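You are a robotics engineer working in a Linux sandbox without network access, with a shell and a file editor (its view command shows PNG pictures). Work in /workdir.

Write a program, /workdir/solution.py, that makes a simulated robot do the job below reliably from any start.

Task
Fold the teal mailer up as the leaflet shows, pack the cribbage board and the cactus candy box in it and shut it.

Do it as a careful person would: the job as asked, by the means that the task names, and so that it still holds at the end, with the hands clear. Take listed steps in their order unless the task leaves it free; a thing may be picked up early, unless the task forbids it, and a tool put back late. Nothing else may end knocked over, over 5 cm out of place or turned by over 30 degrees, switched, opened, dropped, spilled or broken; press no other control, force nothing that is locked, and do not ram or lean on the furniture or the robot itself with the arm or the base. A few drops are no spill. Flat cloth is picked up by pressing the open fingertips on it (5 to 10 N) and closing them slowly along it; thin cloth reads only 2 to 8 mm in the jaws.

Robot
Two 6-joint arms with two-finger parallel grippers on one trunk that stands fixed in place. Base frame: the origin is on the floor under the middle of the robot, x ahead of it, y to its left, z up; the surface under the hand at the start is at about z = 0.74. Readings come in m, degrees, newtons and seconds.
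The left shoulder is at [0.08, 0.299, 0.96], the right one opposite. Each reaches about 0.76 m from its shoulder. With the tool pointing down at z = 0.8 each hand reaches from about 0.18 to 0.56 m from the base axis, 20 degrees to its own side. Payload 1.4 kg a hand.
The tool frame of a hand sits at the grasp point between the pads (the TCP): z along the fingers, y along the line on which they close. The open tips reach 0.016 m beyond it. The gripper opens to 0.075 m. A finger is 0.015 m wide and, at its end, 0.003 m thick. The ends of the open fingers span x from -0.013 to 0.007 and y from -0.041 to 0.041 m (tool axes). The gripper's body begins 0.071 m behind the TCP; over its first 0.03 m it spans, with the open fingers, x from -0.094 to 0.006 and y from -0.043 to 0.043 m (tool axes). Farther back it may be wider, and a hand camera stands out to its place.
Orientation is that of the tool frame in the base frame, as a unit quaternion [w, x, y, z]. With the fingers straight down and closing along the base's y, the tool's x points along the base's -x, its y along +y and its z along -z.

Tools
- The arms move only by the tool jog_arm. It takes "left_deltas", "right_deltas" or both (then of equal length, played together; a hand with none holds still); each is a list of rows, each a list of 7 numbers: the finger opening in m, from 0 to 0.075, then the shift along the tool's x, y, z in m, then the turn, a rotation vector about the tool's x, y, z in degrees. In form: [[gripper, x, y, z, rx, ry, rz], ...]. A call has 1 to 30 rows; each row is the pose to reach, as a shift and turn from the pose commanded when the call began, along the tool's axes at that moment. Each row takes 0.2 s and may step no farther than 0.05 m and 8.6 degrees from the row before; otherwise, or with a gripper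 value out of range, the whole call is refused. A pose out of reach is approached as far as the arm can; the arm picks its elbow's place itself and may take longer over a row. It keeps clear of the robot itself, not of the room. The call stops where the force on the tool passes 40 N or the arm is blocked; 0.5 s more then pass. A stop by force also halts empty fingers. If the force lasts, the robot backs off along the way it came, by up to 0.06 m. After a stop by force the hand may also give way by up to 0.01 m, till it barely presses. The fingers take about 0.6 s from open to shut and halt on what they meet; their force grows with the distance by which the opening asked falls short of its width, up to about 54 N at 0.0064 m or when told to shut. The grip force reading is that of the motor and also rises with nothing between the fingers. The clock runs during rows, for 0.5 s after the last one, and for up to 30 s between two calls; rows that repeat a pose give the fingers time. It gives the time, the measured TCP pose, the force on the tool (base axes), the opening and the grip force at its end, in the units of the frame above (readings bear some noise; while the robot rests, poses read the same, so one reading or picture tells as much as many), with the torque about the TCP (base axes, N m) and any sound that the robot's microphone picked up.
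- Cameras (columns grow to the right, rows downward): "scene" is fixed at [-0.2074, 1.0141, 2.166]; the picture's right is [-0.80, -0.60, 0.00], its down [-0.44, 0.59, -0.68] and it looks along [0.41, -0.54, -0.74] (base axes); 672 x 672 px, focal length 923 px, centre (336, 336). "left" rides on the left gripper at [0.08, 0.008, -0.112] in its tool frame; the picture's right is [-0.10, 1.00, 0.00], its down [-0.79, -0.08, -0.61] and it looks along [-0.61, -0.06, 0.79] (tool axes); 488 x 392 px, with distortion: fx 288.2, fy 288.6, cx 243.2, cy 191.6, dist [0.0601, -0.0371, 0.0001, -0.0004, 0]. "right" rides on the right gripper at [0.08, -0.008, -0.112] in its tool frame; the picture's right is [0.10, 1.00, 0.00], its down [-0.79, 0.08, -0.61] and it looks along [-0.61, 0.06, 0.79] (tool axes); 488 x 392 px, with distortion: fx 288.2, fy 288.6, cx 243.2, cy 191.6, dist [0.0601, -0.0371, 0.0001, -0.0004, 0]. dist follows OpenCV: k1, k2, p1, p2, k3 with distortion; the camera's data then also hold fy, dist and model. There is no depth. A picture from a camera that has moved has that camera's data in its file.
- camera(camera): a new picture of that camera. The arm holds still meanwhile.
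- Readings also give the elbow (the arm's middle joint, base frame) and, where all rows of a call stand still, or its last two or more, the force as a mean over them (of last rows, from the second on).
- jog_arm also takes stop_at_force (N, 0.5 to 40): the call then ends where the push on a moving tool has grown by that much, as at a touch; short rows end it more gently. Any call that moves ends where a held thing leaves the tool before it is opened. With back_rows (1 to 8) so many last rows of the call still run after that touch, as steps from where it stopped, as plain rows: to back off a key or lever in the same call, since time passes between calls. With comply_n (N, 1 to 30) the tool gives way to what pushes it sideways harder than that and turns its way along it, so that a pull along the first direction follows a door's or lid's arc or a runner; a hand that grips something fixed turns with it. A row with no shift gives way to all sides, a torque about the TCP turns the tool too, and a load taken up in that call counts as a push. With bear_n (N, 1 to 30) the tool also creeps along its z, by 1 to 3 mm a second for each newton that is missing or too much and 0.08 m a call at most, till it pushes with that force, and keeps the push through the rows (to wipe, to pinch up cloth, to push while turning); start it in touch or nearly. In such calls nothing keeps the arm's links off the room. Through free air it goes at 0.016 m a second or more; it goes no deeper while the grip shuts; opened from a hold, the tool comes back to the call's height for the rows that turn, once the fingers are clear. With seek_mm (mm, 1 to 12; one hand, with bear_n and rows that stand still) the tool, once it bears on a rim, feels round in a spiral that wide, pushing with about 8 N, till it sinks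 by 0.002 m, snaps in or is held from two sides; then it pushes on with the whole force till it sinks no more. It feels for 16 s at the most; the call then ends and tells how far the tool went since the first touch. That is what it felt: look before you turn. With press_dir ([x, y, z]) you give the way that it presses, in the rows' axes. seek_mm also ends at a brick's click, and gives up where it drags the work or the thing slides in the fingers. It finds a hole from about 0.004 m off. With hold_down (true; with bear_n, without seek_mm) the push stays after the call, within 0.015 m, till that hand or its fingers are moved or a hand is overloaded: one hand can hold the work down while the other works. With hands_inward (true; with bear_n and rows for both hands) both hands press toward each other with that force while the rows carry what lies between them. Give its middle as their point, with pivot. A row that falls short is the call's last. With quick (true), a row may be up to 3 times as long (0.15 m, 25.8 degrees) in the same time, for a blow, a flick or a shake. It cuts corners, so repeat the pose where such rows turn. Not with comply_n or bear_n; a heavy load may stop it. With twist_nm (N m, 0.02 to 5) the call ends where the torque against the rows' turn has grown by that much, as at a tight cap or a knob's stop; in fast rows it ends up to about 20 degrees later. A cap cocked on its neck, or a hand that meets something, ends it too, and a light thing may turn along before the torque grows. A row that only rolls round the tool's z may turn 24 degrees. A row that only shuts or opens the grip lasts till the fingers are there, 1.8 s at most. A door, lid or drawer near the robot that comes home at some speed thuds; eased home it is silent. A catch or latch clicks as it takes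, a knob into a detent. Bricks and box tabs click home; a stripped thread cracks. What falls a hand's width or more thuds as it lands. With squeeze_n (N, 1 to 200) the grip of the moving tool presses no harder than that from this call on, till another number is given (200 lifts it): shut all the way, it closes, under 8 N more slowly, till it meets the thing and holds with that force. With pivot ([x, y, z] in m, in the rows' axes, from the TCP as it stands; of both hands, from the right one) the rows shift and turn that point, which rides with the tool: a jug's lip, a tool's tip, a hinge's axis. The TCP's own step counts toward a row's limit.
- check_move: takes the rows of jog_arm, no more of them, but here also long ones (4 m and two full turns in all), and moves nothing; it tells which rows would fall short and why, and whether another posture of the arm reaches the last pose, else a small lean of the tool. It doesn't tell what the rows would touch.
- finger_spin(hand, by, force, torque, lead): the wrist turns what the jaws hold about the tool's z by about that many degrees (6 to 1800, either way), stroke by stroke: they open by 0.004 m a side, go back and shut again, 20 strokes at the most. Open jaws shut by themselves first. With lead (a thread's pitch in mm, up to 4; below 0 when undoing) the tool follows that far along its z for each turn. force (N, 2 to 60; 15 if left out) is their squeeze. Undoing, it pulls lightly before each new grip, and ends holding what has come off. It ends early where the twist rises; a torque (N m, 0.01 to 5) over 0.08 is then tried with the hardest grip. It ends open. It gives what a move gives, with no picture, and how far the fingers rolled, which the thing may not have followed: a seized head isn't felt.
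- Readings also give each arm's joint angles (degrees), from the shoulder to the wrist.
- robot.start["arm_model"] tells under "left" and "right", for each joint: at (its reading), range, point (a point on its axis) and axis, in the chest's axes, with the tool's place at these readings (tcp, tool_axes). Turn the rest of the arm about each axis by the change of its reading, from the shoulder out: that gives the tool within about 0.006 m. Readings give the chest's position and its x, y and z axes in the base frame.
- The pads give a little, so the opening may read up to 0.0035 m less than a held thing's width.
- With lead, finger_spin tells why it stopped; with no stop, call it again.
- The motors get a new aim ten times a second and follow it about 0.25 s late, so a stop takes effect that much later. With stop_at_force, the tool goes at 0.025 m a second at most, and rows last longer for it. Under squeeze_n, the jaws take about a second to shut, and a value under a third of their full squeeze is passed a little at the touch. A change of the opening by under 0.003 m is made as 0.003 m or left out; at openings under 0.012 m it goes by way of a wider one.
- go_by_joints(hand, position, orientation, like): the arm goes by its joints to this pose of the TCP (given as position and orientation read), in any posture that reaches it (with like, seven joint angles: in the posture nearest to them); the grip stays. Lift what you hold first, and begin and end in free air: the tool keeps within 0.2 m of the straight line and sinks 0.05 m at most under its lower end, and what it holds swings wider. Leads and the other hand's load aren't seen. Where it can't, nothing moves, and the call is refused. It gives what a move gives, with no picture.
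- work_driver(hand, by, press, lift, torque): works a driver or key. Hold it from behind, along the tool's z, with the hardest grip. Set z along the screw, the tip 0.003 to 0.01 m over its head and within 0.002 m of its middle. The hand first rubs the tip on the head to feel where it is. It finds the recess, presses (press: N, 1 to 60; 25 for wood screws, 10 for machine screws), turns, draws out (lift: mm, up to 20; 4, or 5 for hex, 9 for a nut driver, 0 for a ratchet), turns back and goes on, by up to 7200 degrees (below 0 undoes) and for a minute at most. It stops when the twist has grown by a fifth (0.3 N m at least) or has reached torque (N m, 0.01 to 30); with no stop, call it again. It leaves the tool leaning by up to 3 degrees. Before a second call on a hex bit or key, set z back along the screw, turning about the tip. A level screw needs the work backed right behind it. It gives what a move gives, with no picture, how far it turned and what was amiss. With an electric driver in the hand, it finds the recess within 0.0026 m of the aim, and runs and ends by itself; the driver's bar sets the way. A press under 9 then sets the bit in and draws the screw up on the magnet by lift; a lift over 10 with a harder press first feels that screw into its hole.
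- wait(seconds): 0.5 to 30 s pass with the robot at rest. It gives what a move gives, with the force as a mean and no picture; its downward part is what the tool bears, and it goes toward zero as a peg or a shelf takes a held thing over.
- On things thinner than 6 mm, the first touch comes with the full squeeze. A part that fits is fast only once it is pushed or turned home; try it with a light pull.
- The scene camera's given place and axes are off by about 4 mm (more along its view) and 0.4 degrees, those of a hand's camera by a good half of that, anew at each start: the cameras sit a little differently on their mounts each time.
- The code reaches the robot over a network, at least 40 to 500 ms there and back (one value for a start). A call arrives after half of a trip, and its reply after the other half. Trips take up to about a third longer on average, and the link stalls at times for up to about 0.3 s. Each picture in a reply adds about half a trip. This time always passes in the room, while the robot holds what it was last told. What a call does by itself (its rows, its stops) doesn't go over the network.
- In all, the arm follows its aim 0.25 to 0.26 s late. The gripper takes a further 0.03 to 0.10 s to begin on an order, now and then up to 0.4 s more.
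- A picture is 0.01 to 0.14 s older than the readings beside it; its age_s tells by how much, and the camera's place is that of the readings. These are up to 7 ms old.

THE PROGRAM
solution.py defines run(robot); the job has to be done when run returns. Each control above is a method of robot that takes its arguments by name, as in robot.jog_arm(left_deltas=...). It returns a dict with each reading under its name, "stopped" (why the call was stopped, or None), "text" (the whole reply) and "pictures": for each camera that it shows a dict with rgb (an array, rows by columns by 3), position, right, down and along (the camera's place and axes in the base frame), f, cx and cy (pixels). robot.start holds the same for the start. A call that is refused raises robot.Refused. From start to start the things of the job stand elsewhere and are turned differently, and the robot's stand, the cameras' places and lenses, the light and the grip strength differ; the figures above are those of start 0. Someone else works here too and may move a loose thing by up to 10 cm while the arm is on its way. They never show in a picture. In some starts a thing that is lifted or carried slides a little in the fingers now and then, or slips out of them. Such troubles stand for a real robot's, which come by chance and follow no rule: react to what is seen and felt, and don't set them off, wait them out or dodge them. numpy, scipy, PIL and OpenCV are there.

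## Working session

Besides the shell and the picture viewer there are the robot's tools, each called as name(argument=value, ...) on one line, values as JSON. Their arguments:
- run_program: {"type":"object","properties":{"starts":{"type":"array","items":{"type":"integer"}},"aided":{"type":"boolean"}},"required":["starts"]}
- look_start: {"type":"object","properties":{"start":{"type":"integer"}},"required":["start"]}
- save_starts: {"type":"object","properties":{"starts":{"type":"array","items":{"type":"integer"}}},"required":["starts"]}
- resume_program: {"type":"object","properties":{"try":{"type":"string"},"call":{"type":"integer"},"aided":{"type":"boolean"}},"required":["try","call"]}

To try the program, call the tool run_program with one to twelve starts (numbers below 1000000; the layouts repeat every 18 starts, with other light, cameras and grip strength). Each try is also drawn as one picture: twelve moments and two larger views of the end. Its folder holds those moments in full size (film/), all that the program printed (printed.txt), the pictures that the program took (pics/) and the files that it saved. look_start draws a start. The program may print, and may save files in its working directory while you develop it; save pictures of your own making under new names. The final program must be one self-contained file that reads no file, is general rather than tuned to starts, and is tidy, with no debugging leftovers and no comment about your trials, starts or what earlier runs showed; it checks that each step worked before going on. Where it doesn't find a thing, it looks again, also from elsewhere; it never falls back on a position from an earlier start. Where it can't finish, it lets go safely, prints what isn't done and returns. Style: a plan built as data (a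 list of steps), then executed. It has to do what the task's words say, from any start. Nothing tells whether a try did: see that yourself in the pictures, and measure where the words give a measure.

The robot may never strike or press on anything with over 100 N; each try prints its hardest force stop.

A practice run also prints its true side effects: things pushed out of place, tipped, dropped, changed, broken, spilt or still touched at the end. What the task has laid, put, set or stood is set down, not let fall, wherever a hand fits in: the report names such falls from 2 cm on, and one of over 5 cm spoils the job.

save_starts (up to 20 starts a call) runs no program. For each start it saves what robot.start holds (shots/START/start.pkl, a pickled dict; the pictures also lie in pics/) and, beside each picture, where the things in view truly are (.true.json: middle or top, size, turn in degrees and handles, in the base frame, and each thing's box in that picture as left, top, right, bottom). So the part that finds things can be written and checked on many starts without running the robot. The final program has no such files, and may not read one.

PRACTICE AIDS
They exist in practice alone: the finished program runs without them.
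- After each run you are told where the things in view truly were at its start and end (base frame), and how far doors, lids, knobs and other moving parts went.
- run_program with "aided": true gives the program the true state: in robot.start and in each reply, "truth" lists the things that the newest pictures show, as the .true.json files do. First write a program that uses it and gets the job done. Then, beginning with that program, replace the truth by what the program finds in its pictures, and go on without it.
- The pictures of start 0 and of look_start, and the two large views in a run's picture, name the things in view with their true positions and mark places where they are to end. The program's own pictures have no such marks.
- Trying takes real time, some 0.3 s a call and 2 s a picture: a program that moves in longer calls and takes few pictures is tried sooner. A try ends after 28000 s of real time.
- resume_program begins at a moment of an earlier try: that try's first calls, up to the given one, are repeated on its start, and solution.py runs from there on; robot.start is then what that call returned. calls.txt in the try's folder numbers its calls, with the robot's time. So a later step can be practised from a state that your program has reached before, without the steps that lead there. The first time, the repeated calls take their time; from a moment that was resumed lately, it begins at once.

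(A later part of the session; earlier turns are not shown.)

```bash
cd /workdir && cat src/p3.py
```

```text
# ------------------------------------------------------------------------------------------- the table and the items

def hue(rgb):
    """0 for red to 1 for yellow."""
    return (rgb[..., 1] - rgb[..., 2]) / np.maximum(rgb[..., 0] - rgb[..., 2], 1)


def is_warm(rgb):
    return (rgb[..., 0] > 50) & (rgb[..., 0] > 1.07 * rgb[..., 2]) & (hue(rgb) > .3) & (hue(rgb) < 1.1)


def is_brown(rgb):
    return is_warm(rgb) & (rgb[..., 0] > 1.3 * rgb[..., 2]) & (hue(rgb) < .75)


def is_table(rgb, tint):
    return is_brown(rgb) & (abs(hue(rgb) - tint) < .08)


def filled(mask, size):
    return cv2.morphologyEx(np.uint8(mask), cv2.MORPH_CLOSE, np.ones((size, size), np.uint8)) > 0


def pale_wood(view):
    """Pixels that are yellower and much brighter than the table around them: all of them, and the sure ones."""
    rgb, table = view.rgb, np.float32(view.table & is_table(view.rgb, view.tint))
    around = cv2.blur(rgb[..., 1] * table, (121, 121)) / (cv2.blur(table, (121, 121)) + 1e-6)
    yellow = is_warm(rgb) & ((hue(rgb) > view.tint + .07) | (rgb[..., 0] > 250)) & (rgb[..., 2] > .4 * rgb[..., 0])
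    return yellow & (rgb[..., 1] > 1.3 * around), yellow & (rgb[..., 1] > 1.45 * around)


def pink(view):
    """Pixels that may be pink, and those that surely are."""
    red, green, blue = np.moveaxis(view.rgb, 2, 0)
    return (red > 1.12 * green + 8) & (blue > green), (red > 1.3 * green + 10) & (blue > 1.12 * green + 3)


class Item:
    """A box-shaped thing to pack. `place` is its x, y and yaw in the room, `floor` the height of its underside."""

    def __init__(self, name, size, colour, side):
        self.name, self.size, self.colour, self.side = name, np.array(size), colour, side
        self.shape = [block(*np.outer(size[:2], (-.5, .5)), (0, size[2]))]
        self.place, self.floor = None, TABLE

    def mask(self, view, camera):
        """The patches of its colour that are not too large or too small for it, with their holes filled."""
        maybe, sure = self.colour(view)
        maybe = cv2.morphologyEx(np.uint8(filled(maybe & view.table & ~view.hidden, 3)), cv2.MORPH_OPEN, np.ones((3, 3)))
        mask = np.zeros_like(maybe)
        for border in cv2.findContours(maybe, cv2.RETR_EXTERNAL, cv2.CHAIN_APPROX_SIMPLE)[0]:
            hull = cv2.convexHull(border)
            width, length = sorted(cv2.minAreaRect(np.float32(view.on_plane(camera, hull[:, 0], TABLE + 15)[:, :2]))[1])
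            patch = cv2.fillConvexPoly(np.zeros_like(mask), hull, 1)
            if 12 < width < self.size[1] + 45 and length < self.size[0] + 50 and sure[patch > 0].mean() > .15:
                mask |= patch
        return mask > 0

    def distance(self, points):
        return norm(np.maximum(abs(apply(inv(lying(*self.place)), points)[..., :2]) - self.size[:2] / 2, 0), axis=-1)


def table_edge(tops, places, axis, default):
    """The first place, going outward along an axis of pictures from above, at which the table ends in a long line."""
    order = np.argsort(abs(places - 600 * (axis == 0)))
    votes = seen = np.zeros(len(places) - 6)
    for rgb, sight, table in tops:
        rgb, sight, table = (np.moveaxis(image, axis, 0)[order] for image in (np.log(rgb + 20), sight, table))
        sharp, lasting = norm(rgb[2:-4] - rgb[4:-2], axis=2) > .2, norm(rgb[:-6] - rgb[6:], axis=2) > .25
        clear = table[:-6] & sight[6:]
        votes, seen = votes + (clear & sharp & lasting).sum(1), seen + clear.sum(1)
    ends = places[order][3:-3][(votes > 20) & (votes > .5 * seen)]
    return ends[0] if len(ends) else default


def stand_corner(tops, xs, ys, default):
    """The near left corner of the leaflet's stand: the end of the line where the table meets white card."""
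    bare = np.any([table for _, _, table in tops], 0)
    border = []
    for rgb, sight, table in tops:
        white = sight & (rgb.min(2) > .75 * rgb.max(2)) & (rgb.min(2) > 90)
        rows, columns = np.nonzero(table[:-8] & ~white[1:-7] & white[2:-6] & ~bare[8:])
        border += list(zip(xs[rows + 2], ys[columns]))
    if len(border) < 25:
        return default
    border = np.array(border)
    lines = (abs(border @ (1, slope) - x) < 8 for slope in np.arange(-.15, .151, .025) for x in xs)
    foot = border[max(lines, key=np.count_nonzero)]
    foot = foot[(abs(foot[:, 1, None] - foot[:, 1]) < 30).sum(1) > 5]
    if len(foot) < 20:
        return default
    end = foot[:, 1].max()
    return np.array([np.median(foot[foot[:, 1] > end - 100, 0]) - 5, end + 10.])


class Room:
    """What limits the work: the table's edges, the leaflet's stand and the robot's own shelf."""
    LEAN, STAND_LENGTH = rad(35), 360

    def __init__(self):
        self.front, self.left, self.right = 150, 580, -580
        self.stand = np.array([900., -700])

    def measure(self, views, cameras):
        def tops(xs, ys):
            points = np.stack([*np.meshgrid(xs, ys, indexing='ij'), np.full((len(xs), len(ys)), TABLE)], -1)
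            for view, camera in zip(views, cameras):
                rgb, sight = view.from_above(camera, points)
                yield rgb, sight & ~is_teal(rgb), sight & is_table(rgb, view.tint)

        xs = np.arange(130, 370, 5)
        self.front = table_edge(tops(xs, np.arange(-440, 440, 5)), xs, 0, self.front)
        xs, ys = np.arange(self.front + 20, self.front + 260, 5), np.arange(380, 600, 5)
        self.left = table_edge(tops(xs, ys), ys, 1, self.left)
        self.right = table_edge(tops(xs, -ys), -ys, 1, self.right)
        xs, ys = np.arange(380, 780, 5), np.arange(-600, 200, 5)
        self.stand = stand_corner(list(tops(xs, ys)), xs, ys, self.stand)

    def table_in(self, view, camera):
        """The part of a picture that shows the table top, up to the height of what lies on it."""
        x, y = self.stand
        top = self.STAND_LENGTH * np.array([np.sin(self.LEAN), 0, np.cos(self.LEAN)])
        foot = block((x, x + top[0]), (y, y - 430), [TABLE])
        table = block((self.front, 790), (self.right, self.left), (TABLE, TABLE + 20))
        return view.paint(inv(camera), [table]) > view.paint(inv(camera), [np.r_[foot, foot[:2] + top]])

    def stand_distance(self, points):
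        x, z = points[..., 0] - self.stand[0], points[..., 2] - TABLE
        sin, cos = np.sin(self.LEAN), np.cos(self.LEAN)
        gaps = np.stack([z * sin - x * cos, x * sin + z * cos - self.STAND_LENGTH, points[..., 1] - self.stand[1]])
        return norm(np.maximum(gaps, 0), axis=0) + np.minimum(gaps.max(0), 0)

    def clearance(self, balls):
        shelf = norm(np.maximum(np.maximum(SHELF.min(0) - balls[:, :3], balls[:, :3] - SHELF.max(0)), 0), axis=1)
        return (np.minimum(shelf, self.stand_distance(balls[:, :3])) - balls[:, 3]).min()


def card_clearance(balls, box, angles):
    """The least distance of balls from the mailer and the table."""
    least = balls[:, 2] - TABLE
    for name, panel in PANELS.items():
        local = apply(inv(box @ panel_frame(angles, name)), balls[:, :3])
        least = np.minimum(least, np.hypot(np.maximum(outside(panel, local), 0), local[:, 2] - CARD / 2))
    return (least - balls[:, 3]).min()


def ball_clearance(a, b):
    return (cdist(a[:, :3], b[:, :3]) - a[:, 3:] - b[:, 3]).min()


# ------------------------------------------------------------------------------------------------------------ the hands

class Hand:
    """One arm. Its joints are soft, so forces are made by sending it beyond the pose at which it is to stand."""
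    STIFFNESS = 1000 * np.array([80, 80, 80, 10, 10, 10])
    FRICTION = rad([.2, .6, .6, .5, .5, .4])
    UPPER_ARM = 8

    def __init__(self, job, name, side):
        self.job, self.name, self.side = job, name, side
        self.arm = Arm(job.reading, name)
        self.gap = self.opening
        self.sag, self.heading = np.zeros((2, 6))
        self.grip = None
        self.mount_errors = []
        self.pictured_at = self.joints()
        self.relax()

    def relax(self):
        """Takes the measured pose as the commanded one, as the robot does after a stop."""
        self.sent, self.target = self.read_pose(), self.joints()
        self.force, self.torque, self.contact = np.zeros((3, 3))

    @property
    def other(self):
        return self.job.hands[-self.side]

    @property
    def opening(self):
        return 1000 * self.job.reading[self.name + '_finger_gap']

    def read_pose(self):
        w, x, y, z = self.job.reading[self.name + '_orientation']
        position = 1000 * np.array(self.job.reading[self.name + '_position'])
        return frame(Rotation.from_quat([x, y, z, w]).as_matrix(), position) @ TIP

    def joints(self):
        return self.arm.solve(self.read_pose(), rad(self.job.reading[self.name + '_joint angles'])[Arm.JOINTS])[0]

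    def at(self, q=None):
        """The true pose in the room, now or at other joint angles."""
        return self.job.estimate.fingertips(self, self.joints() if q is None else q)

    def goal(self, base=None):
        """The pose at which the hand is to stand, in the mailer's frame."""
        return inv(self.job.box if base is None else base) @ self.at(self.target)

    def point(self, spot=(0, 0, 0)):
        """Where a spot of the hand is, in the mailer's frame."""
        return apply(inv(self.job.box) @ self.at(), spot)

    def aim(self, camera, lean_x, lean_y):
        """An orientation given for the left hand, mirrored for the right one."""
        return aim(camera, lean_x, lean_y) if self.side < 0 else aim(180 - camera, -lean_x, lean_y)

    def solve(self, goal, q=None):
        q = self.arm.solve(goal)[0] if q is None else q
        for _ in range(2):
            q, miss = self.arm.solve(self.arm.forward(q) @ inv(self.at(q)) @ goal, q)
        return q, miss

    def loaded(self, q, force, torque=(0, 0, 0)):
        return q + np.r_[force, torque] @ self.arm.jacobian(q, self.contact)[1] / self.STIFFNESS

    def joint_margin(self, q):
        return np.degrees(min((q - self.arm.low).min(), (self.arm.high - q).min(), q[2] - rad(20)))

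    def balls(self, q, gap):
        """The hand and the arm below the elbow."""
        cloud = apply(self.at(q), hand_cloud(self.side, 15 * round(gap / 15)))
        return np.r_[np.insert(cloud, 3, 2, 1), self.arm.links(q)[self.UPPER_ARM:]]

    def plan(self, path=None, gap=None, force=None, torque=None, base=None, speed=30, rate=6, hold=1, learn=True):
        """Rows of pose and gap that follow `path`, `speed` mm and `rate` degrees a row at most.

        Poses, forces and torques are given in `base`, by default the mailer's frame. Gaps and forces may be lists
        like the path. With `learn`, a move without force also measures the arm's sag.
        """
        base = self.job.box if base is None else base
        gaps = np.ravel(self.gap if gap is None else gap)
        gaps = np.r_[self.gap if np.ndim(gap) else gaps[0], gaps]
        if path is None and force is None:
            self.gap = gaps[-1]
            return self, [(self.sent, self.gap)] * (1 + hold), False
        start = self.at(self.target)
        poses = [start, *([start] if path is None else base @ np.reshape(path, (-1, 4, 4)))]
        forces = [self.force, *([self.force] if force is None else np.reshape(force, (-1, 3)) @ base[:3, :3].T)]
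        torques = [self.torque, self.torque if torque is None else base[:3, :3] @ torque]
        keys = [[values[min(k, len(values) - 1)] for values in (poses, gaps, forces, torques)]
                for k in range(max(len(poses), len(forces)))]
        rows, q, heading = [], self.target, self.heading
        for a, b in zip(keys, keys[1:]):
            count = int(max(*apart(a[0], b[0]) / (speed, rate), norm(b[2] - a[2]) / 2.5) - 1e-3) + 1
            for t in np.arange(1, count + 1) / count:
                width, push, twist_ = ((1 - t) * u + t * v for u, v in zip(a[1:], b[1:]))
                last, (q, miss) = q, self.solve(blend(a[0], b[0], t), q)
                if miss > 6:
                    raise Trouble(f'the {self.name} hand cannot reach')
                heading = np.clip(heading + (q - last) / rad(.15), -1, 1)
                wanted = self.loaded(q, push, twist_) + self.sag + self.FRICTION * heading
                rows.append((self.arm.forward(np.clip(wanted, self.arm.low + .005, self.arm.high - .005)), width))
        self.target, self.heading = q, heading
        _, self.gap, self.force, self.torque = keys[-1]
        return self, rows + rows[-1:] * hold, learn and not self.force.any()

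    def go(self, *args, **options):
        self.job.send(self.plan(*args, **options))

    def route(self, goal, gap, base=None):
        """Poses in the room on a way by the joints to `goal` that keeps clear of everything."""
        job, goal = self.job, (self.job.box if base is None else base) @ goal
        end, miss = self.solve(goal)
        if miss > 6:
            raise Trouble(f'the {self.name} hand cannot reach')
        others, box, angles = self.other.balls(self.other.target, self.other.gap), job.box, job.angles

        def clearance(q):
            balls = self.balls(q, max(gap, self.gap))
            return min(card_clearance(balls, box, angles), job.room.clearance(balls), ball_clearance(balls, others))

        def sampled(stops, step):
            return [a + (b - a) * t for a, b in zip(stops, stops[1:])
                    for t in np.linspace(0, 1, 2 + int(abs(b - a).max() / rad(step)))[1:]]

        def cost(stops):
            way = sampled(stops, 5)
            wanted = [min(30, *(room + 1.2 * np.degrees(abs(q - near).max()) for near, room in ends)) for q in way]
            return len(way), sum(max(0, want - clearance(q)) ** 2 for q, want in zip(way, wanted)) / 10

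        ends = [(q, clearance(q) - 3) for q in (self.target, end)]
        best = [self.target, end]
        length, danger = cost(best)
        rest = self.solve(rest_pose(self))[0]
        backed = [self.solve(drawn_back(self.at(q), 50), q)[0] for q in best]
        for trial in range(30):
            if danger < 1 or danger < 8 and trial > 6:
                break
            share = job.random.uniform(.2, 1.1)
            via = (1 - share) * blend_joints(self.target, end, job.random.random()) + share * rest
            via = np.clip(via + job.random.normal(0, rad(trial / 2), 6), self.arm.low + .1, self.arm.high - .1)
            stops = [self.target, *backed[:trial % 2], via, *backed[1:1 + trial // 2 % 2], end]
            if sum(result := cost(stops)) < length + danger:
                best, (length, danger) = stops, result
        return [self.at(q) for q in sampled(best, 12)]

    def travel(self, goal, gap=None, base=None):
        gap = self.gap if gap is None else gap
        self.go(self.route(goal, gap, base), gap, base=ROOM, speed=42, rate=8)

    def look(self, needed=False):
        return self.job.look(self, needed)

    def calibrate_mount(self, view):
        """Sets the camera's place on the hand by where the open fingertips show in its picture."""
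        if self.opening > 74.5 and len(self.mount_errors) < 5:
            guesses = view.pixels(apply(inv(view.mount), [(6.3, y, -3.4) for y in (-38.75, 38.75)]))
            pixels = [fingertip_pixel(view.rgb, guess) for guess in guesses]
            if all(pixel is not None for pixel in pixels):
                rays = view.rays(pixels) @ view.mount[:3, :3].T
                rays /= rays[:, 2:]
                middle = view.mount[:3, 3] + rays.mean(0) * 77.5 / norm(rays[0] - rays[1])
                self.mount_errors.append((6.3, .7, -3.4) - middle)
        if self.mount_errors:
            view.mount[:3, 3] += np.median(self.mount_errors, 0)


def blend_joints(a, b, t):
    return a + (b - a) * t


def rest_pose(hand):
    return put((290, -310 * hand.side, TABLE + 190), aim(180))


def viewpoint(target, orientation, distance):
    """The hand's pose from which its camera sees `target` above the fingertips."""
    return put(target, orientation, np.array([80, 0, -128]) + distance * turn(Y, -20) @ Z)


# -------------------------------------------------------------------------------------------------------------- the job

class Job:
    """The robot, what is known of the scene, and the ways to move and to look that all steps share."""

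    def __init__(self, robot):
        self.robot, self.reading, self.sounds = robot, robot.start, ''
        self.random = np.random.default_rng(0)
        self.estimate = Estimate()
        self.hands = {side: Hand(self, name, side) for name, side in (('left', -1), ('right', 1))}
        self.left, self.right = self.hands.values()
        self.items = {item.name: item for item in (Item('cribbage board', (115, 42, 17), pale_wood, -1),
                                                   Item('candy box', (95, 55, 19), pink, 1))}
        self.room = Room()
        self.done = set()

    @property
    def box(self):
        return self.estimate.box

    @property
    def angles(self):
        return self.estimate.angles

    def call(self, tool, **arguments):
        try:
            self.reading = getattr(self.robot, tool)(**arguments)
        except self.robot.Refused as refusal:
            raise Trouble(f'refused: {refusal}') from refusal
        self.sounds += self.reading.get('heard', '')
        return self.reading

    def wait(self, seconds):
        self.call('wait', seconds=seconds)

    def send(self, *plans):
        """Plays the rows that the hands have planned, together."""
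        count = max(len(rows) for _, rows, _ in plans)
        ways = {hand: rows + rows[-1:] * (count - len(rows)) for hand, rows, _ in plans}
        pending = [{hand: rows[k] for hand, rows in ways.items()} for k in range(count)]
        while pending:
            last = {hand: hand.sent for hand in pending[0]}
            for k, row in enumerate(pending):
                size = max((apart(last[h] @ inv(TIP), row[h][0] @ inv(TIP)) / (47, 8.3)).max() for h in row)
                if size > 1:
                    row = {h: (blend(last[h], row[h][0], 1 / np.ceil(size)), row[h][1]) for h in row}
                    pending.insert(k, row)
                last = {hand: row[hand][0] for hand in row}
            batch, deltas = pending[:30], {}
            for hand in batch[0]:
                steps = [TIP @ inv(hand.sent) @ row[hand][0] @ inv(TIP) for row in batch]
                deltas[hand.name + '_deltas'] = [
                    np.r_[np.clip(row[hand][1], 0, 75) / 1000, step[:3, 3] / 1000, np.degrees(rotvec(step))].tolist()
                    for row, step in zip(batch, steps)]
            reply = self.call('jog_arm', **deltas)
            for hand in batch[0]:
                hand.sent = batch[-1][hand][0]
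            if reply['stopped'] and 'held thing' in reply['text']:
                row = int(re.search(r'stopped in row (\d+)', reply['text']).group(1))
                still = {hand: (hand.sent, hand.gap) for hand in self.hands.values()}
                pending = [{**still, **rest} for rest in pending[min(row, len(pending) - 1):]]
                for hand in self.hands.values():
                    hand.sent = hand.read_pose()
            elif reply['stopped'] or any('out of reach' in key for key in reply):
                for hand in self.hands.values():
                    hand.relax()
                raise Trouble(f'a move was stopped: {reply["stopped"] or "out of reach"}')
            else:
                pending = pending[30:]
        for hand, _, learn in plans:
            if learn:
                hand.sag = np.clip(hand.sag + np.clip(hand.target - hand.joints(), -rad(1.5), rad(1.5)), -rad(3), rad(3))

    def view(self, hand=None, reply=None):
        """A picture of a hand's camera or, without a hand, of the scene camera."""
        name = hand.name if hand else 'scene'
        view = View((reply or self.call('camera', camera=name))['pictures'][name])
        if hand:
            view.hand, view.joints, view.mount = hand, hand.joints(), inv(hand.read_pose()) @ view.mount
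            hand.calibrate_mount(view)
            view.hide(view.mount, hand_shape(hand.side, hand.opening)[:-2], 4)
        camera = self.estimate.camera(view)
        view.hide(camera, [SHELF], 5)
        ball = np.r_[np.eye(3), -np.eye(3), block(*[(-.6, .6)] * 3)]
        for each in self.hands.values():
            view.hide(camera, [b[:3] + b[3] * ball for b in each.arm.links(each.joints())], 5)
            if each is not hand:
                view.hide(inv(each.at()) @ camera, hand_shape(each.side, each.opening), 5)
        view.table = self.room.table_in(view, camera)
        middle = view.paint(inv(camera), [block((290, 600), (-450, 450), [TABLE])]) > view.hidden
        hues = hue(view.rgb[middle & is_brown(view.rgb)])
        view.tint = np.median(hues) if len(hues) else .5
        return view

    def fit(self, views, estimate):
        """An estimate after those of the pictures that bear it out, and the outline points found and due in all."""
        total, joints = np.zeros(2), {hand: hand.pictured_at for hand in self.hands.values()}
        for view in views:
            estimate = estimate.copy()
            if view.hand:
                estimate.move_arm(view.hand.side, norm(view.joints - joints[view.hand]))
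                joints[view.hand] = view.joints
            best, found, due = estimate.fitted(view, self.random)
            for _ in range(2):
                if due > 20 and found < .75 * due:
                    best, found, due = max((best, found, due), estimate.fitted(view, self.random),
                                           key=lambda result: 2 * result[1] - result[2])
            estimate = best if found >= max(15, .5 * due) else estimate
            total += found, due
        return estimate, *total

    def take_in(self, *views):
        """Updates the estimate if the pictures bear it out, and tells whether they do."""
        estimate, found, due = self.fit(views, self.estimate)
        if found < max(15, .5 * due):
            return False
        self.estimate = estimate
        for view in views:
            if view.hand:
                view.hand.pictured_at = view.joints
        return True

    def find_mailer(self, views, anywhere=False):
        """Searches the pictures for the mailer, near its last place or anywhere; tells whether it was found."""
        cameras, masks = [self.estimate.camera(view) for view in views], [is_teal(view.rgb) for view in views]
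        matcher, before = Matcher(views, cameras, masks, mailer_shape(self.angles)), self.estimate
        near = place_of(self.box) + self.random.normal(0, (50, 50, 15), (150, 3))
        seeds = matcher.seeds(self.random, 500) if anywhere else near
        if len(seeds):
            self.estimate = before.copy()
            self.estimate.move_box(20, 5, matcher.best(self.random, seeds, (35, 35, 10), 120 if anywhere else 40))
            if self.take_in(*views):
                return True
        self.estimate = before
        return False

    def find_item(self, item, views, floor=TABLE):
        """Searches the pictures for an item; tells whether it was found."""
        cameras = [self.estimate.camera(view) for view in views]
        masks = [item.mask(view, camera) for view, camera in zip(views, cameras)]
        matcher = Matcher(views, cameras, masks, item.shape, floor)
        seeds = matcher.seeds(self.random, 250)
        if not len(seeds):
            return False
        place = matcher.best(self.random, seeds, (15, 15, 12), 50)
        score, seen = matcher.cover(place)
        if seen < 80 or score < .4 * seen:
            return False
        item.place, item.floor = place, floor
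        return True

    def look(self, hand, needed=False):
        """Corrects the estimate from a hand's camera. If the mailer has been moved, the step begins again."""
        view = self.view(hand)
        if self.take_in(view):
            return True
        before = self.box
        if self.find_mailer([view, self.view(hand.other), self.view()]):
            if (apart(before, self.box) > (25, 12)).any():
                raise Trouble('the mailer is not where it was')
            return True
        if needed:
            raise Trouble('the mailer is not to be seen')
        return False

    def strain(self, box, stages, supports=(), solved=None):
        """How badly poses in the mailer's frame suit the arms and the room when the mailer lies at `box`.

        A stage is a list of (hand, pose, force) that occur together; `supports` have to lie over the table.
        """
        solved = {} if solved is None else solved
        margins = [(apply(box, (*point, 0))[0] - self.room.front) / 12 for point in supports]
        margins.append(self.room.stand_distance(apply(box, np.concatenate(mailer_shape(self.angles)))).min() / 20)
        for k, stage in enumerate(stages):
            bodies = []
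            for hand, pose, force in stage:
                q, miss = hand.solve(box @ pose, solved.get((k, hand)))
                solved[k, hand] = q if miss < 1 else None
                bodies.append(hand.balls(q, 15))
                joints = min(hand.joint_margin(q), hand.joint_margin(hand.loaded(q, box[:3, :3] @ force)))
                margins += [(joints - miss) / 7, self.room.clearance(bodies[-1]) / 20]
            if len(bodies) == 2:
                margins.append(ball_clearance(*bodies) / 12)
        return (np.maximum(1 - np.array(margins), 0) ** 2).sum()

    def best_place(self, usual, stages, supports=()):
        """The mailer's x, y and yaw, near the usual ones, that suit those stages best."""
        scale, solved = np.array([50, 50, 15]), {}
        result = minimize(lambda u: self.strain(lying(*usual + scale * u), stages, supports, solved) + .15 * u @ u,
                          np.zeros(3), method='Nelder-Mead',
                          options=dict(initial_simplex=np.r_[[0 * X], .5 * np.eye(3)], xatol=.08, fatol=.02, maxfev=70))
        return usual + scale * result.x
```

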